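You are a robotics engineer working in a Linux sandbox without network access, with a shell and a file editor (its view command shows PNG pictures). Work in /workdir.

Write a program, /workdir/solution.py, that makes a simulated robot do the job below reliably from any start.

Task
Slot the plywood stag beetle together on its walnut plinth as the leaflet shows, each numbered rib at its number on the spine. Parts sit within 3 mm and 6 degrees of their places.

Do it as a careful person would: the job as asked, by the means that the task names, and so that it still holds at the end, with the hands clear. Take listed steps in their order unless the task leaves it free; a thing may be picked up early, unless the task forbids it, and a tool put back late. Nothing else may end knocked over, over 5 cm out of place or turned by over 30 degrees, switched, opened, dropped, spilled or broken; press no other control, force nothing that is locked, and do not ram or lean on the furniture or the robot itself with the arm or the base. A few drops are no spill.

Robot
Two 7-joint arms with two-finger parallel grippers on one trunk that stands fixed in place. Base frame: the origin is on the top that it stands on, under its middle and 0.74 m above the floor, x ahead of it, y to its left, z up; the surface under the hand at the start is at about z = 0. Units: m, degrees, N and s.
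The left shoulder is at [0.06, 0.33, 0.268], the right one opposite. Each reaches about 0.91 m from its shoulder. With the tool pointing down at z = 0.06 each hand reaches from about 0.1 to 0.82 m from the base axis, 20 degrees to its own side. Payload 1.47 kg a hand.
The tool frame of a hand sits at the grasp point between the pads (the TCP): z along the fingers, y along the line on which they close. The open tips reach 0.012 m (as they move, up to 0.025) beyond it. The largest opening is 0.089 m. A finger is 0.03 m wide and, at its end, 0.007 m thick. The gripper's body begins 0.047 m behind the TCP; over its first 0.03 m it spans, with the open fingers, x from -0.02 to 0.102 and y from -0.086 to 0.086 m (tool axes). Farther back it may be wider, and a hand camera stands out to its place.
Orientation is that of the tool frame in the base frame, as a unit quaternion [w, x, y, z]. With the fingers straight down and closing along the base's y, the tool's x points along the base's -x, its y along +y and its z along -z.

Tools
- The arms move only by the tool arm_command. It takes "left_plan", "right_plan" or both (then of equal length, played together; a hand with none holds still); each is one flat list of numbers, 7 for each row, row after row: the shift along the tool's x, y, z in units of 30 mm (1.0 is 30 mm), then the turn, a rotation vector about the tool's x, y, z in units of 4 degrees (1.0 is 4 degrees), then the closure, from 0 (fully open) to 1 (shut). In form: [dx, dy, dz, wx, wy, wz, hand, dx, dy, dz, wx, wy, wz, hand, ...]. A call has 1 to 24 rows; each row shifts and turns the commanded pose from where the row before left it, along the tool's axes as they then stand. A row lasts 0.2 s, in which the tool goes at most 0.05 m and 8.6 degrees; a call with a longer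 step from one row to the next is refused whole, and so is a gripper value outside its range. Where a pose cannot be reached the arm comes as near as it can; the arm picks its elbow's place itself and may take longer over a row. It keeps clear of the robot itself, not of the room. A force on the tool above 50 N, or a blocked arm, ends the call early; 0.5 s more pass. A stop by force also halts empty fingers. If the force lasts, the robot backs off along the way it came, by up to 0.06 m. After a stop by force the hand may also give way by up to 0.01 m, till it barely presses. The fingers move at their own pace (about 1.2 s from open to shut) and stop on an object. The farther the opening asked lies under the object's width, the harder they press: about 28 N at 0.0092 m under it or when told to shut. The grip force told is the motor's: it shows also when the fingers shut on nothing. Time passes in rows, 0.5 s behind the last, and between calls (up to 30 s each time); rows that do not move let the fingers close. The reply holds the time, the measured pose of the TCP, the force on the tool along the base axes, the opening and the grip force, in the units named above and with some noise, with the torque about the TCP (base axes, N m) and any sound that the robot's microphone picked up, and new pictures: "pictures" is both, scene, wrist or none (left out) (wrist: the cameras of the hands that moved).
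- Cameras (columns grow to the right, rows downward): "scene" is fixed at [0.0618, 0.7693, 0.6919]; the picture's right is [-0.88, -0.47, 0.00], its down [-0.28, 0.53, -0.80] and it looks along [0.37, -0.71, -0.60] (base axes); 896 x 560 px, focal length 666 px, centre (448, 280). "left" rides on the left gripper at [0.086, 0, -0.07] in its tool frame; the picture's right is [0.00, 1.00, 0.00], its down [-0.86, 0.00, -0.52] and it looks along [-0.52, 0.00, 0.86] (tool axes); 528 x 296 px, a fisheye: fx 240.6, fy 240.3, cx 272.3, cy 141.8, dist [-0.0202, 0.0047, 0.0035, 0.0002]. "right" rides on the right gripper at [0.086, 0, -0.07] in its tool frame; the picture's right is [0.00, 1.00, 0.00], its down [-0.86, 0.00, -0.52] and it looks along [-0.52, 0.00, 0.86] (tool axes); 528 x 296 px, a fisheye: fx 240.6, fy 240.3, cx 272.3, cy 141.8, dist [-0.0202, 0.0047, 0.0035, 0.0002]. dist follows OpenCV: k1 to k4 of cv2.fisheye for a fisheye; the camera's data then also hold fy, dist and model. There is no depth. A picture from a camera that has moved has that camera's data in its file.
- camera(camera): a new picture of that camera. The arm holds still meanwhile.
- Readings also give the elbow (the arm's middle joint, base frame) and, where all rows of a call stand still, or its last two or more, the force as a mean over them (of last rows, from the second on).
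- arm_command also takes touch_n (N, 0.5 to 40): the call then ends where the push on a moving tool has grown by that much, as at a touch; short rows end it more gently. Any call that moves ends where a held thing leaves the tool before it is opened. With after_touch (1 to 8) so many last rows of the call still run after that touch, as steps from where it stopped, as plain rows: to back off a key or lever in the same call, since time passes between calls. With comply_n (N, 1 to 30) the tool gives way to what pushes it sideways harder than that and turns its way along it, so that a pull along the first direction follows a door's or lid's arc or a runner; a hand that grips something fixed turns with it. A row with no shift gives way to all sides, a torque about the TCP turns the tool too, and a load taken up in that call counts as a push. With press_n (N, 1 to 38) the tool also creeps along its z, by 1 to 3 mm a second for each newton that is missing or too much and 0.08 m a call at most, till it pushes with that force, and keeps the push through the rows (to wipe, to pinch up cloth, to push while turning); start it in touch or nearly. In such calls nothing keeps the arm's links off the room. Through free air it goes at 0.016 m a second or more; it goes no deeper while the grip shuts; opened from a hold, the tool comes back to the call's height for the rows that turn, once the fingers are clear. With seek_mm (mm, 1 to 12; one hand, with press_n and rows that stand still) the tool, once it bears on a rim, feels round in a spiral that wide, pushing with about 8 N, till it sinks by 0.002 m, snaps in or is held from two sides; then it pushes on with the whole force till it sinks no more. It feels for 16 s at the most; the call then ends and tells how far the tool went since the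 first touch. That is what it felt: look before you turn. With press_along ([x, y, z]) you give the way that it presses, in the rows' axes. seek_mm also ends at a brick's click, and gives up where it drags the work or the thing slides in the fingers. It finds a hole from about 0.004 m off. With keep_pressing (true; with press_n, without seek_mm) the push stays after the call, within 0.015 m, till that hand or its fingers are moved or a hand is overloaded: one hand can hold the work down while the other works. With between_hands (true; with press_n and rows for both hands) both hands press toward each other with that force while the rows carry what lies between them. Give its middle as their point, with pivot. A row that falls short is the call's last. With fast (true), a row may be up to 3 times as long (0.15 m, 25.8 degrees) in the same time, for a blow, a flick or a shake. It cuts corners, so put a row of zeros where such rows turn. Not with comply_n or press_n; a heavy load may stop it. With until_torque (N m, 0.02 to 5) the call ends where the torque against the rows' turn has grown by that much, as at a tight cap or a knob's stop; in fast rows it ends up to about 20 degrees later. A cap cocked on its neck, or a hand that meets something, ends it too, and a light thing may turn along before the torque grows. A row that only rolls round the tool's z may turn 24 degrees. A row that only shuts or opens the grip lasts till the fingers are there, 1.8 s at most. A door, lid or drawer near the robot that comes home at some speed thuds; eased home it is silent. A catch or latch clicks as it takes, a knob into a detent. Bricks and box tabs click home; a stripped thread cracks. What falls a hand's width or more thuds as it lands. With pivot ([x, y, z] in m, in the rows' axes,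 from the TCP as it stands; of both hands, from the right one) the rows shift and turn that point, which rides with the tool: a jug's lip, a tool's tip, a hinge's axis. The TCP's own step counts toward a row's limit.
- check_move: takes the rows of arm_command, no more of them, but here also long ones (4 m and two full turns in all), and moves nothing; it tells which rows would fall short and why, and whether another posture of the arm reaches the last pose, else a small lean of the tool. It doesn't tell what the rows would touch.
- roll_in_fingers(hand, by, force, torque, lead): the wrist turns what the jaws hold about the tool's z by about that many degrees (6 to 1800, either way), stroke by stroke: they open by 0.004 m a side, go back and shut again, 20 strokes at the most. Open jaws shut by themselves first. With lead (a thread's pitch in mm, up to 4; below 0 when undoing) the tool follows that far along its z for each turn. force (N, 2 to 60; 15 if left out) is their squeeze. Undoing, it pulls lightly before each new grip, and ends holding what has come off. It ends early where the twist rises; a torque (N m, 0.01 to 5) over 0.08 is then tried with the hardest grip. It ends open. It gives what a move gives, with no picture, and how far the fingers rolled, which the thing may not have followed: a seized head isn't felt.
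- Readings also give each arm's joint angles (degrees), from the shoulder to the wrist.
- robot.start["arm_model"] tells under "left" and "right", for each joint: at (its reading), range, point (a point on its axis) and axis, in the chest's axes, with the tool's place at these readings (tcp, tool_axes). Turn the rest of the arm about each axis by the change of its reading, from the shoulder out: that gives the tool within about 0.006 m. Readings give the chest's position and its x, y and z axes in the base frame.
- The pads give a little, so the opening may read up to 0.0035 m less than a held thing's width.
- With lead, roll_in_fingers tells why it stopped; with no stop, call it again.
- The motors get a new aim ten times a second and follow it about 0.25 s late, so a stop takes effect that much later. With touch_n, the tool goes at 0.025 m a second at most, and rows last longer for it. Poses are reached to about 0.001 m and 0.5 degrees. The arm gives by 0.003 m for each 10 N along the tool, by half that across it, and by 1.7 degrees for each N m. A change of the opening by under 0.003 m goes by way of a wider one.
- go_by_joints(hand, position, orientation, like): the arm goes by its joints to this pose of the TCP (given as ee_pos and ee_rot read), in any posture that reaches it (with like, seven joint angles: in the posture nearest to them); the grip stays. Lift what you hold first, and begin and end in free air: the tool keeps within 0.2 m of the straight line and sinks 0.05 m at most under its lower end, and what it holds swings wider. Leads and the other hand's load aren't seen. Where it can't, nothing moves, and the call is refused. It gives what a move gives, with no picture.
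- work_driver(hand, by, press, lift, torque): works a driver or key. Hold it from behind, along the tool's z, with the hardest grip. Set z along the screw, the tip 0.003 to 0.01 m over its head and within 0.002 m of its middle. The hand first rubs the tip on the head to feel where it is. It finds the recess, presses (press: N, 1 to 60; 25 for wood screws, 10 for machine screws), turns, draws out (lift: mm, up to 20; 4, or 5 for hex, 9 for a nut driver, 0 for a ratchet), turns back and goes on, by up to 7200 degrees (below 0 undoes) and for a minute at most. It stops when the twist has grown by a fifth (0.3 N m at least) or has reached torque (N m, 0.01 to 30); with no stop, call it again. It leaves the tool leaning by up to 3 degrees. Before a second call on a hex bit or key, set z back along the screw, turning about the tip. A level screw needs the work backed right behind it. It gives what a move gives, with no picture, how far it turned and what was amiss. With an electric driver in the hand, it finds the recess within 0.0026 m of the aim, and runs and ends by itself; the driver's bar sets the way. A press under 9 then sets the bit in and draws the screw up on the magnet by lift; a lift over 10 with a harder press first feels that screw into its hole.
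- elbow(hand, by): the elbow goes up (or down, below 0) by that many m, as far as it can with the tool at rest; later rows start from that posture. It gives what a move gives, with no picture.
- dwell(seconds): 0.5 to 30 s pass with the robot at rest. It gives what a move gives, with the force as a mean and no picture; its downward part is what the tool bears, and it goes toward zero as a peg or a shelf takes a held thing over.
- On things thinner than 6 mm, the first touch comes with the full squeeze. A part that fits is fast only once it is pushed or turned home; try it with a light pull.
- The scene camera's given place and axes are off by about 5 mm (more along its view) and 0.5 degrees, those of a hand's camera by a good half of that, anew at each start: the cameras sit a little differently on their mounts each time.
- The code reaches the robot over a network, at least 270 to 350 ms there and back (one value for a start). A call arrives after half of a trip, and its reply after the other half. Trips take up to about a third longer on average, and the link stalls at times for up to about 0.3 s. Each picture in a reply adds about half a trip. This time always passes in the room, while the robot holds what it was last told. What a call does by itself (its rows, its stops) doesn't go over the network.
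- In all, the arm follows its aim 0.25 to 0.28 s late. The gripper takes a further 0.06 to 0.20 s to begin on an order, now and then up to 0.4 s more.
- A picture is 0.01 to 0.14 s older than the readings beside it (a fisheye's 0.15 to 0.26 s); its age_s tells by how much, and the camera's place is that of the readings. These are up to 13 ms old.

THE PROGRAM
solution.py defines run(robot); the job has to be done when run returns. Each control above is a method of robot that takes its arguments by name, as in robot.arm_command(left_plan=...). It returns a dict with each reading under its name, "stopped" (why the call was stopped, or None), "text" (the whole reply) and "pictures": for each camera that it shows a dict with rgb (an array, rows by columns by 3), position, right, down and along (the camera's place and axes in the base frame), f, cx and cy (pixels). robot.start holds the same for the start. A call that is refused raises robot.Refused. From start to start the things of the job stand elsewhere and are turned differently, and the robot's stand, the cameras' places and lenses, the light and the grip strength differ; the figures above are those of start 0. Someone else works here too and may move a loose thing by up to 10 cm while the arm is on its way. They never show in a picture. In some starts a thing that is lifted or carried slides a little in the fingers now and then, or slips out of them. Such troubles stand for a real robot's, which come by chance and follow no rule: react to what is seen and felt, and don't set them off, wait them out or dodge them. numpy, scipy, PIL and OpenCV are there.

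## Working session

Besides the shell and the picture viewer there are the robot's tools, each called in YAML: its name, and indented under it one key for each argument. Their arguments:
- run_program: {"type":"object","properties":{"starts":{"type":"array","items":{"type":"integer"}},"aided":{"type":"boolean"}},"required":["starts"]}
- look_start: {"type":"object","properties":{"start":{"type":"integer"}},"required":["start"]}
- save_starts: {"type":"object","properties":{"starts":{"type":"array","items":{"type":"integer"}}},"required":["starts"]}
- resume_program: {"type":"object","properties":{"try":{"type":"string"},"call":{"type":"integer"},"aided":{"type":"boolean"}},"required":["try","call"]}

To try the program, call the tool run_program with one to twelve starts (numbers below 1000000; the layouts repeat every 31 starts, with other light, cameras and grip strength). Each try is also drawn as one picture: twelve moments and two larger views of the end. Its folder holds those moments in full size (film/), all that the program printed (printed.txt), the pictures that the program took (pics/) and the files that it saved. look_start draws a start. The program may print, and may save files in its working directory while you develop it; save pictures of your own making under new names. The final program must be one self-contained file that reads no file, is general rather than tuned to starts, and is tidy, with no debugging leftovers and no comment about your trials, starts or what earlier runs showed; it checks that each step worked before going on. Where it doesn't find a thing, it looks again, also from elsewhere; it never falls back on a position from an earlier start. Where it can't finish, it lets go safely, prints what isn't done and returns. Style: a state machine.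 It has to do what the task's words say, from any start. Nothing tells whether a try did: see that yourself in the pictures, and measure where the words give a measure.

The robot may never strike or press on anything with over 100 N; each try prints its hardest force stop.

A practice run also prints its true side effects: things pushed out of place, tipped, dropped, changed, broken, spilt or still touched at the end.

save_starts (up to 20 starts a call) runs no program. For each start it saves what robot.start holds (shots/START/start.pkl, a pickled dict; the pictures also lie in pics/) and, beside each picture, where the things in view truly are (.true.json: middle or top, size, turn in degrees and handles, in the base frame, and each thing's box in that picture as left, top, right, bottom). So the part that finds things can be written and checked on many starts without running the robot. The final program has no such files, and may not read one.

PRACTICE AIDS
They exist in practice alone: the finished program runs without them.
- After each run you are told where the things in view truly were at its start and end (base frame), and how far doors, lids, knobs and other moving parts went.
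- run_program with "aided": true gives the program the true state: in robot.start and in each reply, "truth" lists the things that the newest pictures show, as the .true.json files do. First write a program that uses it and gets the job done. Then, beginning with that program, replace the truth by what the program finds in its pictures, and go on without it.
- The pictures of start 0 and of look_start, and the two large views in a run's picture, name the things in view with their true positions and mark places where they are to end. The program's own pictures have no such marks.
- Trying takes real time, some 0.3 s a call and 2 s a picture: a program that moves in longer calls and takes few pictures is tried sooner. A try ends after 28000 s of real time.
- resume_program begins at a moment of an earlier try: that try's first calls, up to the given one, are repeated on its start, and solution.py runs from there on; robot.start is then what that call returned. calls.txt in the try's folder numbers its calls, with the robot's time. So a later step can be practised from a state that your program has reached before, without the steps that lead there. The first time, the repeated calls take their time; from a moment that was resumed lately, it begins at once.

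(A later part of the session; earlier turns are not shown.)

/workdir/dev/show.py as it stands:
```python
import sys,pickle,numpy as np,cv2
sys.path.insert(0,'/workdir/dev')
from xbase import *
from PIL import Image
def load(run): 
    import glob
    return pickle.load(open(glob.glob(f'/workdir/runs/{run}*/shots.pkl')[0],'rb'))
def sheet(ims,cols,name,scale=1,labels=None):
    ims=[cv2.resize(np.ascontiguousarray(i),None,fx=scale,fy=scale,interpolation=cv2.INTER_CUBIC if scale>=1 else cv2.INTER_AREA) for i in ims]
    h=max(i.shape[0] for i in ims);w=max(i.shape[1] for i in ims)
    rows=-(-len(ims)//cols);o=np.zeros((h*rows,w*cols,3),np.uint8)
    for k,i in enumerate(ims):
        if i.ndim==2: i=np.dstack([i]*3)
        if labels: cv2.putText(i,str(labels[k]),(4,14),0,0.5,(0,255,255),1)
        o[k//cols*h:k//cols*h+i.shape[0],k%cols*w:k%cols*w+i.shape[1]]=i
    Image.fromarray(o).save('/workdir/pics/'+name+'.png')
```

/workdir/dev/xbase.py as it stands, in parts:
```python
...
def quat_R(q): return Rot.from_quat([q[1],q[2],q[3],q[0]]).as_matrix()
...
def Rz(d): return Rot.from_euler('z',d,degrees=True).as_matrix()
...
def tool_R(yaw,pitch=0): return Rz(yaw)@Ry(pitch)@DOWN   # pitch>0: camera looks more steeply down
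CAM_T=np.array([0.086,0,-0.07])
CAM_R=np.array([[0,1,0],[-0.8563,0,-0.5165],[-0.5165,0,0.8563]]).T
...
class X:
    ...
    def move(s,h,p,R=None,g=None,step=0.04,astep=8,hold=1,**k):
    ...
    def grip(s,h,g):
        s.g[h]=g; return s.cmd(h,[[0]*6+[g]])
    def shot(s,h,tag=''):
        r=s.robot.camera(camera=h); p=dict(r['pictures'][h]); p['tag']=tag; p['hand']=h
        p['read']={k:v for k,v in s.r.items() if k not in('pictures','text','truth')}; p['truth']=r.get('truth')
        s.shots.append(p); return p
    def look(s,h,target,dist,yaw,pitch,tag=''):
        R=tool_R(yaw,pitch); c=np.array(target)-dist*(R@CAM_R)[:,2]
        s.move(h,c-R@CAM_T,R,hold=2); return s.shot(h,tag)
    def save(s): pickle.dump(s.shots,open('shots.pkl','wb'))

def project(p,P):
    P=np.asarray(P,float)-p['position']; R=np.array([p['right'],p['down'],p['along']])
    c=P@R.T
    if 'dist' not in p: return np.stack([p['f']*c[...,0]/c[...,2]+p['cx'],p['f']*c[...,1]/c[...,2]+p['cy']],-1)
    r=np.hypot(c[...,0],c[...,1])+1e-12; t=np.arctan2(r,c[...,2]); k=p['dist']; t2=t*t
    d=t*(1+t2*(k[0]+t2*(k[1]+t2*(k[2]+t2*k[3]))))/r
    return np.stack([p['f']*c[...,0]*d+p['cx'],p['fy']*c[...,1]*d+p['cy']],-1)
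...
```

```bash
cd /workdir; cat runs/006*/printed.txt
```

```text
miss right [ 0.0025 -0.0022  0.0033] 0.16 [61.5, -63.7, -45.2, 124.4, -41.4, 105.7, -156.0]
 t 2.1 [ 2.5 -2.2  3.3] [ 0.11 -0.11  0.  ] [61.5, -63.7, -45.2, 124.4, -41.4, 105.7, -156.0]
     3.4 [ 2.8 -1.7  3.2] [0. 0. 0.] [-0.38, 0.08, 0.0]
     4.7 [ 2.8 -1.7  3.2] [0. 0. 0.] [0.18, 0.01, -0.03]
     6.0 [ 2.8 -1.7  3.2] [0. 0. 0.] [0.02, 0.15, 0.14]
     7.3 [ 2.8 -1.7  3.2] [0. 0. 0.] [-0.16, -0.08, 0.08]
[ 0.2661 -0.4519  0.403 ] [ 1.2e-03  1.0e+00 -9.0e-04] [ 0.5167 -0.0014 -0.8562]
[ 0.2661 -0.4519  0.403 ] [ 1.2e-03  1.0e+00 -9.0e-04] [ 0.5167 -0.0013 -0.8562]
[ 0.2661 -0.4519  0.403 ] [ 1.1e-03  1.0e+00 -9.0e-04] [ 0.5167 -0.0013 -0.8562]
 t 11.6 [-1.5 -0.3  1.2] [ 0.11 -0.04 -0.03] [57.5, 27.5, -15.5, 96.0, 27.5, 83.0, -147.5]
     13.4 [-1.5 -0.2  1.3] [ 0.14 -0.04  0.08] [-0.15, -0.12, -0.17]
miss left [ 0.0011 -0.0015  0.0014] 0.26 [74.6, 7.4, -15.0, 126.1, 2.8, 47.0, -122.2]
 t 15.5 [ 1.1 -1.5  1.4] [0.11 0.23 0.  ] [74.6, 7.4, -15.0, 126.1, 2.8, 47.0, -122.2]
     17.3 [ 1.1 -1.5  1.4] [0.11 0.23 0.  ] [-0.13, 0.3, 0.08]
 t 20.3 [ 0.4 -1.2 -0. ] [0.09 0.07 0.05] [83.1, 10.6, -22.6, 116.6, 5.1, 53.8, -52.0]
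     22.1 [ 0.4 -1.2  0.1] [0.09 0.07 0.05] [-0.03, -0.28, 0.03]
 t 24.2 [-0.3 -0.8  1. ] [-0.04  0.09  0.04] [72.9, 1.3, -23.8, 138.2, 41.3, 35.1, -94.0]
     26.0 [-0.3 -1.   1.2] [-0.04  0.09  0.04] [-0.11, 0.05, 0.24]
 t 29.2 [ 0.7 -0.4 -0.9] [-0.03  0.25 -0.13] [84.4, 12.9, -28.0, 120.9, 8.4, 48.0, 11.2]
     31.0 [ 0.6 -0.3 -0.9] [-0.03  0.25 -0.13] [-0.05, 0.09, 0.17]
 t 34.1 [ 0.3 -0.4 -0.5] [-0.11 -0.03  0.13] [87.0, 7.0, -34.3, 121.9, 5.0, 52.3, 80.0]
     35.9 [ 0.4 -0.5 -0.5] [-0.11 -0.03  0.13] [-0.24, 0.05, 0.1]
 t 37.9 [-1.5 -0.5  0.2] [-0.2  -0.05 -0.12] [105.0, 14.6, -35.2, 122.1, -20.8, 52.2, 114.0]
     39.7 [-1.3 -0.4  0.1] [-0.2  -0.05 -0.12] [0.08, -0.16, -0.13]
 t 43.0 [-0.6 -1.  -0.6] [-0.25  0.06  0.14] [96.3, 7.5, -39.5, 128.3, 6.8, 46.0, 152.5]
     44.8 [-0.6 -1.  -0.6] [-0.25  0.06  0.14] [0.13, -0.23, 0.21]
miss left [ 0.0008  0.002  -0.0012] 0.16 [78.1, 24.7, -16.6, 104.0, 8.7, 52.6, -122.4]
 t 61.3 [0.2 1.8 0.4] [0.   0.11 0.  ] [80.0, 11.7, -22.5, 126.2, 6.6, 43.2, -126.8]
     63.1 [0.2 2.1 0.5] [0. 0. 0.] [0.11, -0.04, 0.06]
small steps
miss left [-0.0001  0.0021  0.0005] 0.0 [80.0, 11.7, -22.5, 126.3, 6.5, 43.1, -126.8]
[0.3, 0, 0] [-0.1  2.1  0.5] [0. 0. 0.]
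[0.3, 0, 0] [0.4 1.  0.4] [0.   0.11 0.  ]
[0.3, 0, 0] [0.1 1.1 0.4] [0. 0. 0.]
[-0.3, 0, 0] [0.4 1.  0.4] [0. 0. 0.]
[-0.3, 0, 0] [-0.7  0.7  0.6] [0. 0. 0.]
[-0.3, 0, 0] [-0.1  0.8 -0.7] [0.   0.11 0.  ]
[0, 0.3, 0] [-0.1  0.5 -0.5] [0. 0. 0.]
[0, 0.3, 0] [-0.1  0.2 -0.6] [0. 0. 0.]
[0, 0.3, 0] [-0.4  0.5  0.7] [0. 0. 0.]
[0, -0.3, 0] [ 0.4  0.6 -0.4] [0.   0.11 0.  ]
[0, -0.3, 0] [ 0.5  0.2 -0.2] [0.   0.11 0.  ]
[0, -0.3, 0] [1.  1.4 0.1] [0. 0. 0.]
[0, 0, -10] [0.  0.8 0.5] [0. 0. 0.]
[0, 0, -10] [-0.2  1.7  0.3] [0.11 0.11 0.  ]
[0, 0, 20] [-0.5  1.1  0.3] [0. 0. 0.]
miss left [-0.0016  0.0012  0.0006] 0.16 [54.8, -47.9, -33.5, 136.3, -24.1, 86.7, -147.7]
miss right [-0.0009  0.0002  0.0025] 0.27 [144.9, -32.6, -104.6, 118.9, -10.6, 76.5, -131.0]
 t 85.4 [-0.9  0.2  2.5] [ 0.06 -0.15  0.22] [144.9, -32.6, -104.6, 118.9, -10.6, 76.5, -131.0]
     87.2 [-0.9  0.1  2.4] [ 0.17 -0.15  0.19] [0.0, 0.04, -0.22]
 t 89.3 [-1.9  0.4  0.2] [ 0.23  0.   -0.11] [103.5, -25.2, -55.7, 149.5, -27.8, 48.7, -110.3]
     91.1 [-1.8  0.4  0.2] [ 0.23  0.   -0.11] [-0.14, -0.1, -0.01]
 t 94.1 [0.5 0.4 0.3] [-0.04 -0.25 -0.05] [94.4, -16.7, -42.2, 141.7, -14.5, 51.6, -47.3]
     95.9 [0.5 0.3 0.2] [-0.04 -0.25 -0.05] [0.14, -0.14, -0.1]
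 t 97.9 [-0.2  1.1  0.5] [-0.12  0.01  0.19] [90.7, -33.0, -64.0, 156.4, -8.3, 35.3, -73.8]
     99.8 [-0.2  1.1  0.5] [-0.02 -0.04  0.11] [0.08, 0.02, 0.15]
 t 103.0 [-0.1 -0.1  0. ] [ 0.04 -0.11 -0.12] [73.2, -9.9, -27.6, 144.9, -6.7, 44.0, 10.8]
     104.8 [ 0. -0.  0.] [ 0.04 -0.11 -0.01] [-0.08, 0.14, 0.09]
 t 108.0 [-0.1  0.5  0.3] [ 0.08 -0.14 -0.16] [62.6, -15.0, -21.9, 143.4, -7.2, 50.6, 76.1]
     109.9 [-0.2  0.4  0.3] [ 0.08 -0.14 -0.16] [-0.04, -0.01, 0.15]
 t 111.9 [ 1.1 -0.5  0.5] [-0.09  0.15  0.04] [62.7, -11.0, -0.4, 149.2, -34.2, 48.5, 116.8]
     113.7 [ 1.2 -0.6  0.5] [-0.07  0.14 -0.07] [0.21, -0.23, 0.01]
 t 117.0 [ 0.6 -0.1  0.5] [ 0.16 -0.01  0.02] [56.2, -15.3, -12.2, 150.9, -4.4, 44.0, 147.6]
     118.8 [ 0.5 -0.1  0.4] [ 0.16 -0.01  0.02] [0.02, -0.07, 0.15]
miss right [0.0022 0.0015 0.0022] 0.32 [85.2, -39.9, -54.6, 157.2, -39.1, 55.5, -117.2]
miss right [ 0.0019 -0.001  -0.0026] 0.11 [124.5, 9.0, -70.3, 132.9, 12.2, 44.7, -134.3]
 t 135.3 [ 0.9 -1.3  0.4] [ 0.23  0.   -0.11] [110.0, -19.8, -65.8, 148.8, -26.9, 42.7, -114.0]
     137.1 [ 1.1 -1.1  0.5] [ 0.11  0.11 -0.23] [0.04, -0.18, -0.49]
small steps
[0.3, 0, 0] [ 0.6 -1.2 -0.6] [ 0.11  0.11 -0.23]
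[0.3, 0, 0] [ 0.  -0.7 -0.6] [ 0.11  0.11 -0.23]
[0.3, 0, 0] [ 0.8  0.6 -0.7] [ 0.11  0.11 -0.23]
[-0.3, 0, 0] [ 0.9  0.5 -0.8] [ 0.11  0.11 -0.23]
[-0.3, 0, 0] [-0.2  0.6 -0.7] [ 0.11  0.11 -0.23]
[-0.3, 0, 0] [ 0.1  0.7 -0.6] [ 0.11  0.11 -0.23]
[0, 0.3, 0] [0.1 0.6 0.3] [ 0.11  0.   -0.11]
[0, 0.3, 0] [0.1 0.3 0.3] [ 0.11  0.11 -0.23]
[0, 0.3, 0] [ 0.1 -0.   0.3] [ 0.11  0.11 -0.23]
[0, -0.3, 0] [-0.3  0.8 -0.8] [ 0.11  0.11 -0.23]
[0, -0.3, 0] [0.2 0.4 0.3] [ 0.11  0.   -0.11]
[0, -0.3, 0] [0.2 0.6 0.3] [ 0.11  0.11 -0.23]
[0, 0, -10] [-0.2 -0.1  0.1] [-0.    0.11 -0.23]
[0, 0, -10] [ 0.7 -0.3 -0. ] [ 0.11  0.11 -0.11]
[0, 0, 20] [-0.8 -0.8  0.4] [ 0.23  0.   -0.11]
84.85597491264343
```

```bash
cd /workdir && cat >> dev/show.py <<'E'
def rectify(p,o,ex,ey,xr,yr,res=0.0004,interp=cv2.INTER_CUBIC):
    xs=np.arange(xr[0],xr[1],res); ys=np.arange(yr[1],yr[0],-res)
    P=np.array(o)+xs[None,:,None]*np.array(ex)+ys[:,None,None]*np.array(ey)
    uv=project(p,P).astype(np.float32)
    return cv2.remap(p['rgb'],uv[...,0],uv[...,1],interp),xs,ys
def corrected(p,c):
    R=np.array([p['right'],p['down'],p['along']]).T; U,_,V=np.linalg.svd(R); R=U@V
    q=dict(p); q['position']=p['position']+R@c[:3]; R=R@Rot.from_rotvec(c[3:6]).as_matrix()
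    q['right'],q['down'],q['along']=R.T
    if len(c)>6: q['f']=p['f']*(1+c[6]); q['fy']=p['fy']*(1+c[7]); q['cx']=p['cx']+c[8]; q['cy']=p['cy']+c[9]; q['dist']=p['dist']+np.array([c[10],0,0,0])
    return q
E
python3 -c "
import sys;sys.path.insert(0,'dev')
from show import *
S=load('006'); R=Rz(-91)
ims=[rectify(p,[0.31,-0.072,0.024],R[:,0],R[:,1],(-0.125,0.125),(-0.09,0.09),0.0007)[0] for p in S]
sheet(ims[:10]+ims[13:23],5,'a',1)
for p in S[:1]+S[13:14]:
    im,xs,ys=rectify(p,[0.31,-0.072,0.024],R[:,0],R[:,1],(-0.125,0.125),(-0.09,0.09),0.0002)
    n,l,st,c=cv2.connectedComponentsWithStats((im[...,0]<55).astype(np.uint8))
    for i in range(1,n):
        if 300<st[i,4]<20000: print(np.round([(xs[0]+c[i,0]*2e-4)*1000,(ys[0]-c[i,1]*2e-4)*1000],1),st[i,2:4]*0.2)
for p in S[::3]:
    h=p['hand'];Rt=quat_R(p['read'][h+'_ee_rot']);Rc=np.array([p['right'],p['down'],p['along']]).T
    print(h,np.round(1000*(Rc@CAM_R.T).T@(p['position']-p['read'][h+'_ee_pos']),2),np.round(np.degrees(Rot.from_matrix((Rt@CAM_R).T@Rc).as_rotvec()),2))
"
```

```text
[-75.3  52. ] [6.  9.8]
[-8.4 46.1] [ 6. 10.]
[63.3 39.9] [ 6.  10.2]
[ 63.3 -41. ] [5.4 9.4]
[ -8.5 -47. ] [5.8 9.6]
[-75.3 -53.1] [5.6 9.6]
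[ -7.9 -64.3] [40.   5.8]
[31.9 71.6] [30.8  2.4]
[62.2 71.9] [22.4  2.4]
[-71.1  49.9] [5.6 9.6]
[-6.9 43.6] [5.6 9.6]
[62.2 37.3] [5.6 9.2]
[ 61.6 -40.3] [5.6 9.4]
[ -7.4 -45.6] [5.4 9.4]
[-71.6 -51.2] [5.4 9.4]
[ -6.6 -62.2] [38.8  5.6]
left [ 85.98   0.31 -69.71] [-0.02 -0.08  0.04]
left [ 85.89   0.39 -69.81] [-0.04  0.07  0.13]
left [ 86.2   -0.37 -69.78] [-0.02 -0.05  0.09]
left [ 8.667e+01  6.000e-02 -6.913e+01] [ 0.05 -0.03  0.01]
left [ 86.08   0.22 -70.  ] [-0.05 -0.07  0.07]
right [ 86.07  -0.62 -69.76] [-0.06 -0.13  0.09]
right [ 86.21   0.33 -69.91] [-0.08 -0.05  0.14]
right [ 85.68  -0.66 -69.62] [-0.16 -0.05  0.21]
right [ 86.27  -0.8  -70.02] [ 0.05 -0.02  0.14]
```

View /workdir/pics/a.png

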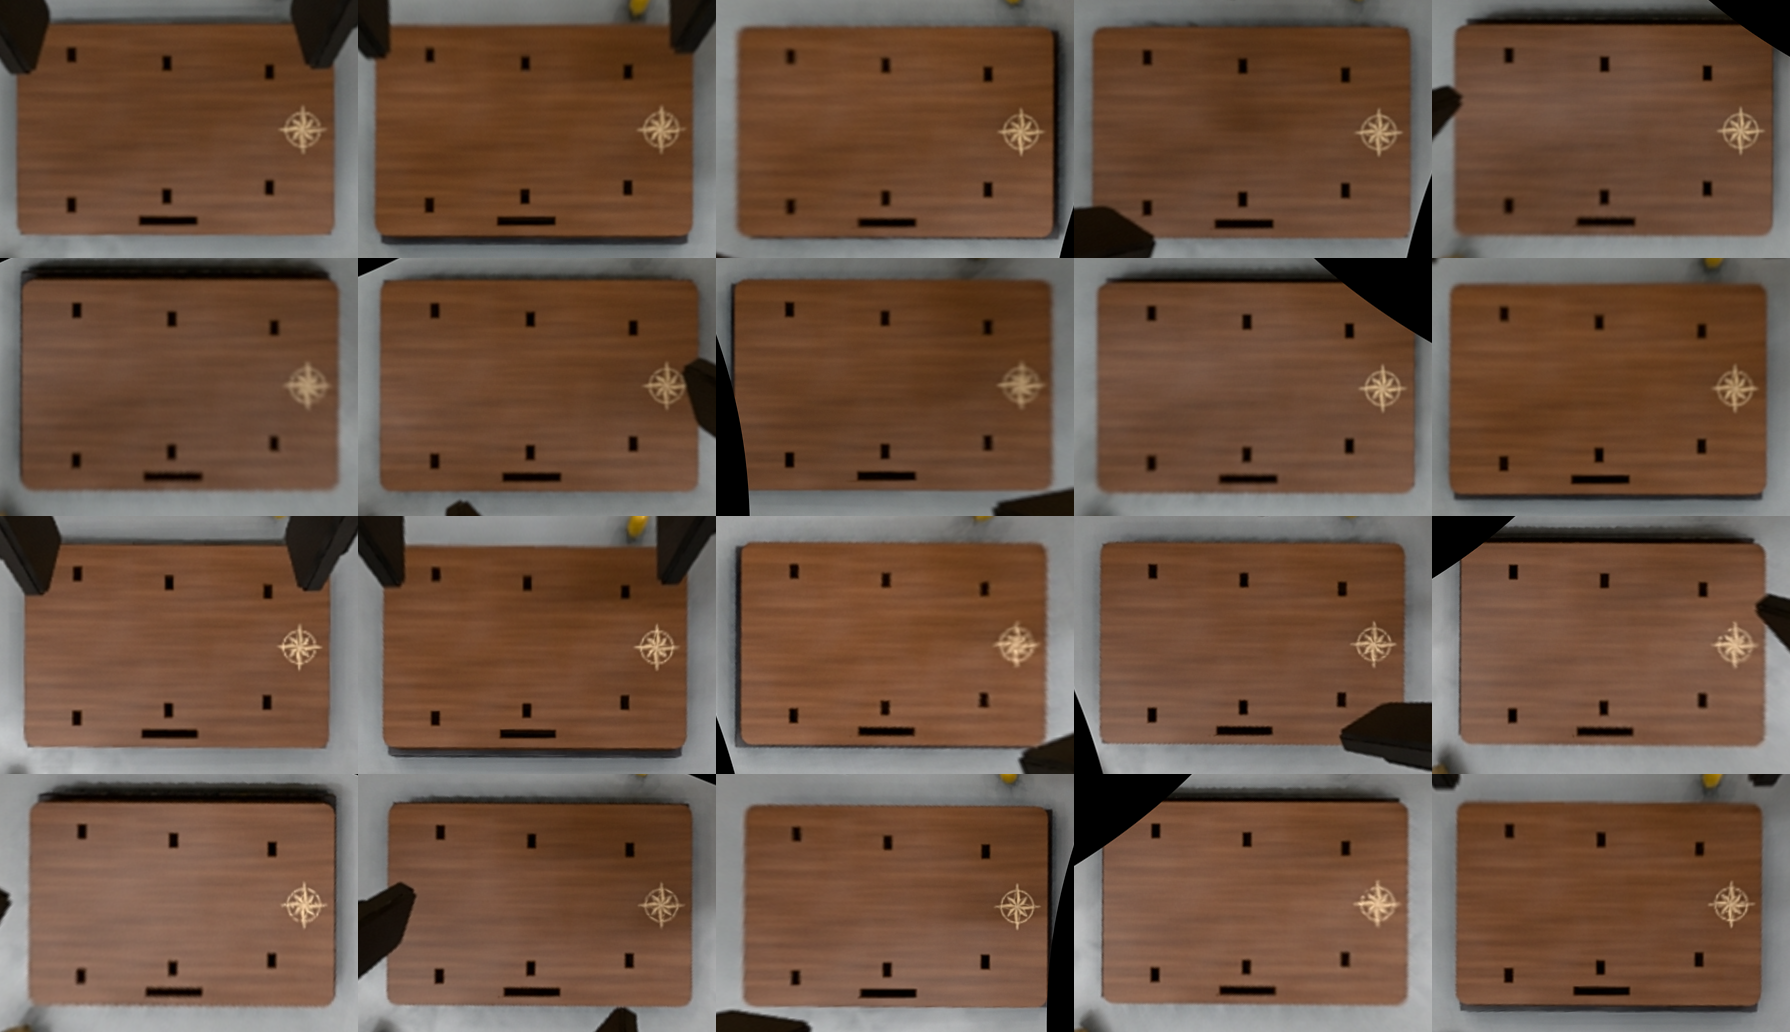

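```bash
cd /workdir && cat > dev/cal1.py <<'E'
import sys;sys.path.insert(0,'dev')
from show import *
from scipy.optimize import least_squares
S=load('006'); R=Rz(-91); O=np.array([0.31,-0.072,0.024])
H=np.array([[-73,51],[-7,45],[62,39],[62,-39],[-7,-45],[-73,-51],[-7,-62]])/1000
obs=[]
for k,p in enumerate(S):
    im,xs,ys=rectify(p,O,R[:,0],R[:,1],(-0.125,0.125),(-0.09,0.09),0.0002)
    g=im[...,0].astype(np.float32); bg=cv2.medianBlur(im[...,0].copy(),101).astype(np.float32)
    rel=g/(bg+1)
    n,l,st,c=cv2.connectedComponentsWithStats((rel<0.6).astype(np.uint8))
    for i in range(1,n):
        q=np.array([xs[0]+c[i,0]*2e-4,ys[0]-c[i,1]*2e-4]); d=np.linalg.norm(H-q,axis=1); j=d.argmin(); w,h=st[i,2:4]*0.2
        if d[j]<0.008 and (abs(w-6.2)<1.2 and abs(h-10)<1.5 if j<6 else abs(w-40)<2 and abs(h-6.2)<1.2):
            obs.append((k,j,project(p,O+R[:,:2]@q),w,h))
print(len(obs))
def base(p,mode):
    if mode=='cam': return p
    h=p['hand'];Rt=quat_R(p['read'][h+'_ee_rot']);q=dict(p);q['position']=p['read'][h+'_ee_pos']+Rt@CAM_T;q['right'],q['down'],q['along']=(Rt@CAM_R).T;return q
for mode in('cam','ee'):
  for nc in(6,11):
    B=[base(p,mode) for p in S]
    def res(x):
        C={'left':x[:nc],'right':x[nc:2*nc]};P=x[2*nc:].reshape(7,3)
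        Q=[corrected(p,C[p['hand']]) for p in B]
        return np.concatenate([project(Q[k],P[j])-uv for k,j,uv,_,_ in obs])
    x0=np.r_[np.zeros(2*nc),(O+H@R[:,:2].T).ravel()]
    r=least_squares(res,x0,x_scale='jac'); x=r.x
    print(mode,nc,'rms',np.sqrt(np.mean(r.fun**2)))
    for i in(0,nc): print(np.round(x[i:i+3]*1000,2),np.round(np.degrees(x[i+3:i+6]),3),np.round(x[i+6:i+nc],4))
    if mode=='cam':
        print(np.round((x[2*nc:].reshape(7,3)-O)@R*1000,2).tolist())
        e=r.fun.reshape(-1,2);kk=np.array([o[0] for o in obs])
        print([tuple(np.round(e[kk==k].mean(0),2).tolist()) for k in range(len(S)) if (kk==k).any()])
E
python3 dev/cal1.py
```

```text
182
cam 6 rms 0.2765395191840695
[-2.78 -0.83  3.37] [-0.223  0.193  0.148] []
[-1.12  0.72 -5.72] [ 0.127 -0.085 -0.131] []
[[-71.76, 51.55, -0.33], [-5.91, 45.45, -0.37], [64.92, 39.17, -0.41], [64.65, -40.59, -0.38], [-6.24, -46.4, -0.36], [-72.09, -52.17, -0.26], [-5.42, -63.34, -0.31]]
[(-0.35, -0.05), (-0.05, -0.08), (0.48, -0.2), (-0.24, -0.34), (0.46, 0.29), (0.25, 0.35), (0.16, 0.27), (0.01, 0.23), (0.27, 0.14), (-0.16, -0.05), (-0.24, -0.1), (-0.19, -0.17), (-0.41, -0.29), (0.19, 0.32), (0.23, 0.23), (0.12, -0.14), (-0.12, -0.17), (-0.05, -0.52), (-0.36, 0.08), (-0.59, -0.07), (-0.35, 0.32), (0.12, -0.36), (0.2, 0.33), (0.18, -0.15), (0.2, 0.05), (0.24, 0.09)]
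cam 11 rms 0.2735039725099063
[-2.8  -0.93  2.16] [-0.299  0.155  0.147] [ 0.0062  0.0069 -0.1861  0.1997 -0.0023]
[-1.1   0.78 -5.59] [ 0.177 -0.141 -0.134] [ 0.0007 -0.0005 -0.2108 -0.1304 -0.0025]
[[-71.74, 51.53, -0.39], [-5.91, 45.44, -0.4], [64.89, 39.16, -0.45], [64.63, -40.59, -0.42], [-6.24, -46.39, -0.4], [-72.09, -52.17, -0.32], [-5.42, -63.34, -0.36]]
[(-0.34, -0.08), (-0.04, -0.08), (0.5, -0.21), (-0.23, -0.34), (0.45, 0.31), (0.24, 0.33), (0.15, 0.27), (0.01, 0.24), (0.26, 0.11), (-0.16, -0.1), (-0.23, -0.08), (-0.2, -0.15), (-0.41, -0.23), (0.19, 0.34), (0.24, 0.21), (0.12, -0.14), (-0.13, -0.16), (-0.06, -0.53), (-0.36, 0.08), (-0.59, -0.06), (-0.34, 0.31), (0.11, -0.35), (0.2, 0.34), (0.18, -0.14), (0.19, 0.04), (0.24, 0.06)]
ee 6 rms 0.1837989371339043
[-2.38 -0.38  2.9 ] [-0.095  0.065  0.13 ] []
[-1.27  0.42 -6.44] [ 0.029 -0.106 -0.178] []
ee 11 rms 0.1784131691785819
[-2.33 -0.02  2.82] [-0.216  0.284  0.141] [ 5.000e-04 -1.300e-03  9.484e-01  8.875e-01  1.000e-03]
[-1.26  0.5  -7.33] [-0.162 -0.005 -0.171] [ 3.900e-03  3.900e-03  4.302e-01  8.650e-01 -7.000e-04]
```

```bash
cd /workdir && cat > dev/cal2.py <<'E'
import sys;sys.path.insert(0,'dev')
from show import *
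from scipy.optimize import least_squares
np.set_printoptions(suppress=True,linewidth=200)
S=load('006')
for p in S:
    h=p['hand'];Rt=quat_R(p['read'][h+'_ee_rot']);Rc=np.array([p['right'],p['down'],p['along']]).T
    print(h,np.round(1000*(p['position']-(Rc@CAM_R.T)@CAM_T-p['read'][h+'_ee_pos']),2),np.round(np.degrees(Rot.from_matrix(Rc@(Rt@CAM_R).T).as_rotvec()),2),p['read']['chest position'],p['read']['chest axes'][0],p['age_s'])
for s in range(0,31,2):
    d=pickle.load(open(f'shots/{s}/start.pkl','rb'))
    for h in('left','right'):
        p=d['pictures'][h];Rt=quat_R(d[h+'_ee_rot']);Rc=np.array([p['right'],p['down'],p['along']]).T
        print(np.round(1000*(p['position']-(Rc@CAM_R.T)@CAM_T-d[h+'_ee_pos']),2),np.round(np.degrees(Rot.from_matrix(Rc@(Rt@CAM_R).T).as_rotvec()),2),end=' | ')
    print(d['chest position'],d['chest axes'][0])
E
python3 dev/cal2.py
```

```text
left [-0.13  0.31 -0.26] [-0.08 -0.02 -0.04] [0.0, -0.0, 0.2681] [1.0, 0.0, 0.0] 0.193
left [-0.37 -0.07 -0.33] [-0.04 -0.01 -0.1 ] [0.0, -0.0, 0.2681] [1.0, 0.0, 0.0] 0.166
left [ 0.32  0.06 -0.09] [-0.05  0.03 -0.06] [0.0, -0.0, 0.2681] [1.0, 0.0, 0.0] 0.183
left [-0.36  0.16 -0.21] [ 0.06  0.06 -0.12] [0.0, -0.0, 0.2681] [1.0, 0.0, 0.0] 0.166
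left [ 0.31  0.09 -0.31] [-0.09  0.01 -0.09] [0.0, -0.0, 0.2681] [1.0, 0.0, 0.0] 0.183
left [ 0.09  0.55 -0.28] [-0.04  0.04 -0.15] [0.0, -0.0, 0.2681] [1.0, 0.0, 0.0] 0.19
left [ 0.05  0.47 -0.12] [ 0.02  0.04 -0.1 ] [0.0, -0.0, 0.2681] [1.0, 0.0, 0.0] 0.163
left [-0.06  0.3  -0.35] [ 0.01 -0.   -0.16] [0.0, -0.0, 0.2681] [1.0, 0.0, 0.0] 0.17
left [ 0.22  0.06 -0.56] [-0.02  0.   -0.06] [0.0, -0.0, 0.2681] [1.0, 0.0, 0.0] 0.164
left [-0.65  0.06 -0.88] [-0.02  0.05 -0.03] [0.0, -0.0, 0.2681] [1.0, 0.0, 0.0] 0.184
left [-0.67 -0.06  0.11] [-0.13 -0.06 -0.1 ] [0.0, -0.0, 0.2681] [1.0, 0.0, 0.0] 0.17
left [-0.17 -0.38 -0.27] [ 0.07  0.05 -0.09] [0.0, -0.0, 0.2681] [1.0, 0.0001, 0.0] 0.167
left [-0.08  0.22 -0.  ] [-0.03 -0.05 -0.1 ] [0.0, -0.0, 0.2681] [1.0, 0.0, 0.0] 0.164
right [-0.52 -0.44 -0.18] [ 0.05 -0.02 -0.14] [0.0, -0.0, 0.2681] [1.0, 0.0001, 0.0] 0.222
right [-0.6  -0.49 -0.02] [-0.11  0.01 -0.04] [0.0, -0.0, 0.2681] [1.0, 0.0, 0.0] 0.229
right [-0.6  -0.15 -0.23] [-0.07  0.04 -0.15] [0.0, -0.0, 0.2681] [1.0, 0.0, 0.0] 0.236
right [-0.41 -0.01 -0.13] [-0.09  0.02 -0.19] [0.0, -0.0, 0.2681] [1.0, 0.0, 0.0] 0.219
right [-0.41  0.06  0.3 ] [-0.07  0.09 -0.04] [0.0, -0.0, 0.2681] [1.0, 0.0, 0.0] 0.236
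right [ 0.02 -0.39 -0.1 ] [ 0.01  0.09 -0.15] [0.0, -0.0, 0.2681] [1.0, 0.0, 0.0] 0.219
right [-0.22 -0.27  0.1 ] [ 0.    0.15 -0.19] [0.0, -0.0, 0.2681] [1.0, 0.0, 0.0] 0.236
right [-0.63 -0.55 -0.39] [-0.01  0.06 -0.15] [0.0, -0.0, 0.2681] [1.0, 0.0, 0.0] 0.229
right [-0.67  0.31 -0.38] [-0.15  0.08 -0.21] [0.0, -0.0, 0.2681] [1.0, 0.0, 0.0] 0.213
right [-0.8  -0.37 -0.13] [-0.09 -0.03 -0.15] [0.0, -0.0, 0.2681] [1.0, 0.0, 0.0] 0.21
right [-0.44  0.07 -0.25] [-0.17  0.03 -0.04] [0.0, -0.0, 0.2681] [1.0, -0.0001, 0.0] 0.206
right [-0.26 -0.8   0.02] [ 0.05  0.05 -0.13] [0.0, 0.0001, 0.2681] [1.0, 0.0, 0.0] 0.236
right [-0.67 -0.32  0.11] [-0.16  0.06 -0.15] [0.0, -0.0, 0.2681] [1.0, -0.0001, 0.0] 0.223
[-0.3   0.19 -0.4 ] [-0.02  0.   -0.05] | [-0.6  -0.43 -0.  ] [-0.04 -0.   -0.06] | [0.0, -0.0, 0.2681] [1.0, 0.0004, 0.0]
[-0.29 -0.3   0.14] [ 0.   -0.1   0.06] | [ 0.34 -0.42 -0.23] [ 0.   -0.11  0.06] | [-0.0001, 0.0, 0.268] [1.0, 0.0004, 0.0]
[-0.45 -0.17 -0.36] [-0.03  0.04  0.05] | [-0.24  0.29  0.05] [-0.02  0.03 -0.03] | [-0.0, 0.0, 0.2681] [1.0, 0.0004, 0.0]
[-0.27 -0.05 -0.04] [ 0.05 -0.11  0.06] | [0.47 0.03 0.11] [ 0.04 -0.03  0.05] | [0.0, -0.0, 0.2679] [1.0, 0.0004, 0.0]
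[-0.33  0.04 -0.42] [-0.02  0.02  0.05] | [-0.4  -0.58 -0.02] [-0.03  0.01  0.04] | [0.0001, -0.0, 0.2679] [1.0, 0.0004, 0.0]
[-0.13  0.24 -0.14] [-0.04  0.03 -0.01] | [-0.59 -0.03 -0.09] [-0.07 -0.01 -0.03] | [-0.0, -0.0001, 0.2682] [1.0, 0.0, 0.0]
[-0.27 -0.   -0.27] [ 0.03 -0.02  0.04] | [ 0.35 -0.01 -0.14] [ 0.03 -0.04  0.04] | [-0.0001, 0.0, 0.2681] [1.0, 0.0004, 0.0]
[-0.07  0.26 -0.57] [-0.02 -0.02 -0.01] | [-0.66 -0.27  0.15] [-0.02 -0.03 -0.02] | [0.0001, -0.0, 0.268] [1.0, 0.0, 0.0]
[-0.73  0.02 -0.23] [-0.03 -0.05  0.04] | [ 0.23 -0.12 -0.07] [ 0.   -0.02  0.05] | [-0.0, -0.0, 0.2679] [1.0, 0.0, 0.0]
[-0.36  0.15 -0.03] [ 0.06 -0.11 -0.02] | [0.22 0.05 0.15] [ 0.05 -0.1  -0.  ] | [0.0, -0.0002, 0.268] [1.0, 0.0, 0.0]
[-0.34 -0.04 -0.45] [ 0.09  0.03 -0.03] | [-0.43  0.67 -0.04] [ 0.1   0.03 -0.04] | [0.0001, -0.0001, 0.268] [1.0, 0.0, 0.0]
[-0.27 -0.29 -0.17] [-0.1  -0.02  0.03] | [0.26 0.19 0.17] [-0.11 -0.05  0.02] | [-0.0, 0.0, 0.268] [1.0, 0.0, 0.0]
[-0.21 -0.17  0.01] [-0.13 -0.07 -0.01] | [ 0.01 -0.46 -0.06] [-0.12 -0.1  -0.01] | [-0.0001, -0.0, 0.2682] [1.0, 0.0004, 0.0]
[ 0.04 -0.08 -0.17] [-0.02 -0.03 -0.04] | [-0.89  0.35 -0.09] [-0.02 -0.01 -0.01] | [-0.0001, -0.0, 0.2679] [1.0, 0.0, 0.0]
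[ 0.04 -0.33 -0.23] [-0.06 -0.11  0.1 ] | [-0.28  0.53  0.23] [-0.07 -0.09  0.07] | [0.0001, -0.0001, 0.2681] [1.0, 0.0, 0.0]
[-0.42 -0.05  0.  ] [ 0.04 -0.14  0.  ] | [ 0.37 -0.25  0.3 ] [ 0.02 -0.13  0.02] | [-0.0001, 0.0003, 0.268] [1.0, 0.0, 0.0]
```

```bash
cd /workdir && python3 - <<'E'
s=open('dev/cal1.py').read().split("for mode in")[0]
exec(s)
np.set_printoptions(suppress=True,linewidth=200)
kk=np.array([o[0] for o in obs]);jj=np.array([o[1] for o in obs]);UV=np.array([o[2] for o in obs])
def tool(p,mp,mr,b):
    h=p['hand'];Rc=Rot.from_matrix(np.array([p['right'],p['down'],p['along']]).T@CAM_R.T).as_matrix()
    pos=np.array(p['read'][h+'_ee_pos']) if mp=='ee' else p['position']-Rc@CAM_T
    Rt=quat_R(p['read'][h+'_ee_rot']) if mr=='ee' else Rc
    Rb=Rot.from_rotvec(b).as_matrix()
    q=dict(p);q['position']=pos+(Rb if mp!='camraw' else np.eye(3))@Rt@CAM_T;q['right'],q['down'],q['along']=(Rb@Rt@CAM_R).T;return q
for mp,mr in(('camraw','cam'),('cam','cam'),('ee','cam'),('ee','ee')):
    nc=6
    def res(x):
        C={'left':x[:nc],'right':x[nc:2*nc]};P=x[2*nc+3:].reshape(7,3)
        Q=[corrected(tool(p,mp,mr,x[12:15]),C[p['hand']]) for p in S]
        return np.concatenate([(project(Q[k],P[jj[kk==k]])-UV[kk==k]).ravel() for k in range(len(S))])
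    x0=np.r_[np.zeros(2*nc+3),(O+H@R[:,:2].T).ravel()]
    r=least_squares(res,x0,x_scale='jac'); x=r.x
    print(mp,mr,'rms',np.sqrt(np.mean(r.fun**2)),np.round(np.degrees(x[12:15]),3))
    for i in(0,nc): print(np.round(x[i:i+3]*1000,2),np.round(np.degrees(x[i+3:i+6]),3))
    print(np.round((x[2*nc+3:].reshape(7,3)-O)@R*1000,2).tolist())
    e=r.fun.reshape(-1,2)
    print('within',np.sqrt(np.mean(np.concatenate([e[kk==k]-e[kk==k].mean(0) for k in range(len(S))])**2)))
print(np.mean([o[3:] for o in obs if o[1]<6],0),np.mean([o[3:] for o in obs if o[1]==6],0))
E
```

```text
182
camraw cam rms 0.26822174698140155 [ 0.078 -0.008  0.123]
[-2.68 -0.81  3.38] [-0.218  0.118  0.21 ]
[-1.01  0.7  -5.71] [ 0.121 -0.158 -0.069]
[[-72.06, 51.51, -0.23], [-6.22, 45.47, -0.36], [64.62, 39.24, -0.5], [64.41, -40.52, -0.48], [-6.49, -46.37, -0.37], [-72.32, -52.19, -0.17], [-5.66, -63.32, -0.31]]
within 0.09870448249700592
cam cam rms 0.2699662055234787 [ 0.039 -0.008  0.188]
[-2.49 -0.84  3.37] [-0.224  0.106  0.283]
[-0.82  0.71 -5.72] [ 0.125 -0.171  0.003]
[[-71.86, 51.51, -0.28], [-6.02, 45.46, -0.37], [64.82, 39.22, -0.46], [64.6, -40.54, -0.44], [-6.3, -46.39, -0.37], [-72.14, -52.19, -0.22], [-5.47, -63.33, -0.32]]
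within 0.09823998466953543
ee cam rms 0.14740620879218402 [0.015 0.089 0.051]
[-2.5  -0.59  2.59] [-0.129  0.1    0.095]
[-1.22  0.7  -6.79] [ 0.137 -0.112 -0.22 ]
[[-72.13, 51.66, -0.12], [-6.05, 45.64, -0.08], [65.0, 39.44, -0.03], [64.88, -40.54, 0.13], [-6.21, -46.49, 0.08], [-72.29, -52.41, 0.12], [-5.36, -63.49, 0.17]]
within 0.07513126403563031
ee ee rms 0.17725036081285672 [-0.027  0.14  -0.114]
[-2.54 -0.43  2.82] [-0.113  0.114  0.05 ]
[-1.46  0.36 -6.52] [ 0.009 -0.051 -0.256]
[[-71.98, 51.54, 0.11], [-6.03, 45.54, 0.13], [64.9, 39.34, 0.16], [64.75, -40.49, 0.35], [-6.2, -46.42, 0.35], [-72.13, -52.31, 0.43], [-5.36, -63.38, 0.45]]
within 0.08510432098064682
[ 6.25512821 10.18846154] [40.16153846  6.30769231]
```

```bash
cd /workdir && cat >> dev/show.py <<'E'
CAL0={'left':np.r_[np.array([-2.5,-0.55,2.7])/1000,np.radians([-0.12,0.09,0.06])],'right':np.r_[np.array([-1.22,0.65,-6.7])/1000,np.radians([0.13,-0.12,-0.26])]}
def fix(p,cal=CAL0):
    h=p['hand'];Rc=Rot.from_matrix(np.array([p['right'],p['down'],p['along']]).T@CAM_R.T).as_matrix()
    q=dict(p);q['position']=np.array(p['read'][h+'_ee_pos'])+Rc@CAM_T
    return corrected(q,cal[h])
def grid(im,xs,ys,step=0.01,gam=0.7):
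    im=(255*(im/255.)**gam).astype(np.uint8); o=im.copy(); res=xs[1]-xs[0]
    for v in np.arange(np.ceil(xs[0]/step),xs[-1]/step):
        c=int(round((v*step-xs[0])/res)); cv2.line(o,(c,0),(c,len(ys)),(0,255,255),1)
    for v in np.arange(np.ceil(ys[-1]/step),ys[0]/step):
        c=int(round((ys[0]-v*step)/res)); cv2.line(o,(0,c),(len(xs),c),(0,255,255),1)
    o=cv2.addWeighted(o,0.3,im,0.7,0)
    for v in np.arange(np.ceil(xs[0]/step),xs[-1]/step): cv2.putText(o,'%d'%round(v*step*1000),(int((v*step-xs[0])/res)-8,10),0,0.35,(0,0,255),1)
    for v in np.arange(np.ceil(ys[-1]/step),ys[0]/step): cv2.putText(o,'%d'%round(v*step*1000),(0,int((ys[0]-v*step)/res)+4),0,0.35,(0,0,255),1)
    return o
E
cat > dev/e3.py <<'E'
def run(robot):
    x=X(robot); t0=time.time()
    # left rack
    x.look('left',[0.37,0.295,0.02],0.26,-3,31,'L top')
    x.look('left',[0.261,0.237,0.025],0.15,-3,-25,'feeler')
    x.move('left',[0.35,0.23,0.2],tool_R(-3))
    x.look('left',[0.421,0.229,0.05],0.15,-3,-15,'arch')
    x.look('left',[0.37,0.295,0.02],0.26,-3,0,'L obl')
    x.move('left',[0.35,0.23,0.28],tool_R(0))
    x.look('right',[0.36,-0.39,0.02],0.27,9,31,'R top')
    x.look('right',[0.29,-0.34,0.03],0.16,9,31,'head')
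    x.look('right',[0.40,-0.44,0.03],0.19,9,31,'R top2')
    x.look('right',[0.455,-0.32,0.045],0.19,9,-20,'spine a')
    x.look('right',[0.475,-0.44,0.045],0.19,9,-20,'spine b')
    x.look('right',[0.36,-0.39,0.02],0.27,9,0,'R obl')
    x.look('right',[0.29,-0.34,0.03],0.17,-81,-25,'head side')
    x.look('right',[0.375,-0.245,0.01],0.15,-60,-25,'eye')
    x.move('right',[0.35,-0.3,0.28],tool_R(-135))
    x.move('right',[0.35,-0.3,0.28],tool_R(-270))
    x.move('left',[0.35,0.1,0.2],tool_R(0))
    x.look('right',[0.35,0.1,0.27],0.33,-270,-59,'hand side')
    x.move('left',[0.35,0.1,0.2],tool_R(90))
    x.shot('right','hand back open')
    x.move('left',[0.35,0.1,0.2],tool_R(180));x.move('left',[0.35,0.1,0.2],tool_R(270))
    x.look('right',[0.35,0.1,0.21],0.18,-270,-59,'g0')
    for g in(0.3,0.6,0.8,0.93,1):
        x.grip('left',g); x.shot('right','g%g'%g); print(g,x.r['left_grip_width'],x.r['left_gripper_force'])
    x.move('left',[0.35,0.1,0.2],tool_R(180)); x.shot('right','closed side')
    x.save(); print(time.time()-t0)
E
cat dev/xbase.py dev/e3.py > solution.py
```

```text
(no output)
```

run_program:
  starts: [0]
  aided: true

```text
start 0: the program ran to its end; ended at 79 s after 49 calls; force stops 0; side effects: none; picture: runs/007_start0/film.png
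truly, at the start (base frame, m): walnut plinth middle [0.31, -0.072, 0.012], turned -91.0 degrees; wide leg arch middle [0.461, 0.227, 0.036], turned -93.0 degrees; medium leg arch middle [0.471, 0.353, 0.035], turned -93.0 degrees; narrow leg arch middle [0.421, 0.229, 0.035], turned -93.0 degrees; shell rib middle [0.301, 0.361, 0.022], turned -93.0 degrees; shell rib middle [0.301, 0.235, 0.026], turned -93.0 degrees; shell rib middle [0.369, 0.358, 0.03], turned -93.0 degrees; shell rib middle [0.437, 0.355, 0.032], turned -93.0 degrees; shell rib middle [0.381, 0.231, 0.033], turned -93.0 degrees; shell rib middle [0.403, 0.356, 0.032], turned -93.0 degrees; chest rib middle [0.341, 0.233, 0.028], turned -93.0 degrees; chest rib middle [0.335, 0.359, 0.026], turned -93.0 degrees; neck piece middle [0.189, 0.055, 0.012], turned 28.0 degrees; feeler piece middle [0.261, 0.237, 0.023], turned -93.0 degrees; spine piece middle [0.465, -0.379, 0.042], turned -81.0 degrees; wing rail middle [0.411, -0.323, 0.026], turned -81.0 degrees
truly, at the end (base frame, m): walnut plinth middle [0.31, -0.072, 0.012], turned -91.0 degrees; wide leg arch middle [0.461, 0.227, 0.036], turned -93.0 degrees; medium leg arch middle [0.471, 0.353, 0.035], turned -93.0 degrees; narrow leg arch middle [0.421, 0.229, 0.035], turned -93.0 degrees; shell rib middle [0.301, 0.361, 0.022], turned -93.0 degrees; shell rib middle [0.301, 0.235, 0.026], turned -93.0 degrees; shell rib middle [0.369, 0.358, 0.03], turned -93.0 degrees; shell rib middle [0.437, 0.355, 0.032], turned -93.0 degrees; shell rib middle [0.381, 0.231, 0.033], turned -93.0 degrees; shell rib middle [0.403, 0.356, 0.032], turned -93.0 degrees; chest rib middle [0.341, 0.233, 0.028], turned -93.0 degrees; chest rib middle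 [0.335, 0.359, 0.026], turned -93.0 degrees; neck piece middle [0.189, 0.055, 0.012], turned 28.0 degrees; feeler piece middle [0.261, 0.237, 0.023], turned -93.0 degrees; spine piece middle [0.465, -0.379, 0.042], turned -81.0 degrees; wing rail middle [0.411, -0.323, 0.026], turned -81.0 degrees
miss left [ 0.0037 -0.0017  0.0038] 0.14 [-21.8, 7.5, 28.3, 116.6, -1.3, 87.8, -175.2]
miss left [0.0484 0.0156 0.0298] 16.06 [-130.5, 54.3, 141.7, 174.7, -44.0, 52.1, -133.1]
miss left [ 0.0787  0.0109 -0.0039] 15.87 [-91.6, 10.2, 106.7, 123.5, -6.2, 75.1, -164.0]
miss left [ 0.0499  0.0127 -0.0187] 16.04 [-116.0, -5.0, 128.4, 138.3, 6.1, 39.8, -175.4]
miss left [0.0703 0.0123 0.0068] 15.99 [-120.8, 16.9, 127.3, 133.9, -12.0, 73.2, -168.1]
miss left [ 0.1002  0.0096 -0.0098] 15.9 [-111.1, 2.8, 123.9, 109.8, 0.2, 87.4, -166.8]
miss right [-0.0021  0.0006 -0.    ] 0.27 [94.6, -43.2, -89.5, 139.1, -37.8, 83.4, -151.7]
miss right [0.0027 0.0009 0.0019] 0.12 [53.3, -58.2, -77.5, 151.1, -69.7, 48.8, -162.9]
miss right [-0.0001  0.0023 -0.    ] 0.05 [42.0, -64.5, -48.0, 156.8, -42.8, 80.9, -164.1]
miss right [0.0004 0.002  0.0006] 0.28 [37.1, -7.4, -7.3, 156.8, -44.1, 39.3, -53.1]
miss right [ 0.     -0.0031 -0.001 ] 0.26 [25.2, -38.8, -15.3, 140.9, -9.6, 77.2, -29.8]
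miss left [ 0.0771  0.0137 -0.0099] 15.9 [-108.6, -7.8, 133.9, 115.0, 11.6, 75.0, -159.7]
miss left [ 0.0762  0.0132 -0.0088] 16.04 [-102.2, -8.6, 127.0, 115.0, 13.1, 75.4, -70.7]
miss left [ 0.0761  0.0137 -0.0073] 15.89 [-93.9, -10.3, 117.8, 114.9, 15.1, 76.0, 17.5]
miss left [ 0.0768  0.0133 -0.0083] 15.87 [-82.3, -18.7, 103.0, 114.4, 23.0, 78.5, 101.0]
miss right [-0.0008 -0.0022  0.0036] 0.26 [20.8, -18.9, 13.0, 147.5, 85.3, 49.3, 63.2]
0.3 0.0619 0.1
0.6 0.0363 0.1
0.8 0.0181 0.1
0.93 0.0059 0.0
1 0.0 22.6
miss left [ 0.0766  0.0142 -0.0086] 15.89 [-93.8, -10.5, 117.6, 115.1, 15.2, 75.7, 17.3]
47.657267332077026
```

```bash
cd /workdir && python3 -c "
import sys;sys.path.insert(0,'dev')
from show import *
S={p['tag']:fix(p) for p in load('007')}
ims=[]
def hand(t,ax,xr,yr,res,off=0,step=0.01):
    p=S[t];R=quat_R(p['read']['left_ee_rot']);o=np.array(p['read']['left_ee_pos'])+R[:,1-ax]*off
    return grid(*rectify(p,o,R[:,ax],-R[:,2],xr,yr,res),step=step,gam=0.5)
ims=[hand('hand side',0,(-0.14,0.16),(-0.04,0.24),0.0005,step=0.02),hand('hand back open',1,(-0.15,0.15),(-0.04,0.24),0.0005,step=0.02),hand('closed side',0,(-0.06,0.06),(-0.035,0.075),0.0002)]
ims+=[hand(t,1,(-0.02,0.1),(-0.035,0.075),0.0002,-0.015) for t in('g0.3','g0.8','g0.93')]
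sheet(ims,3,'a')
sheet([S[t]['rgb'][::-1,::-1] for t in('feeler','arch','head','spine a','spine b','head side','eye','L obl','R obl')],3,'b',1.25)
"
```

```text
(no output)
```

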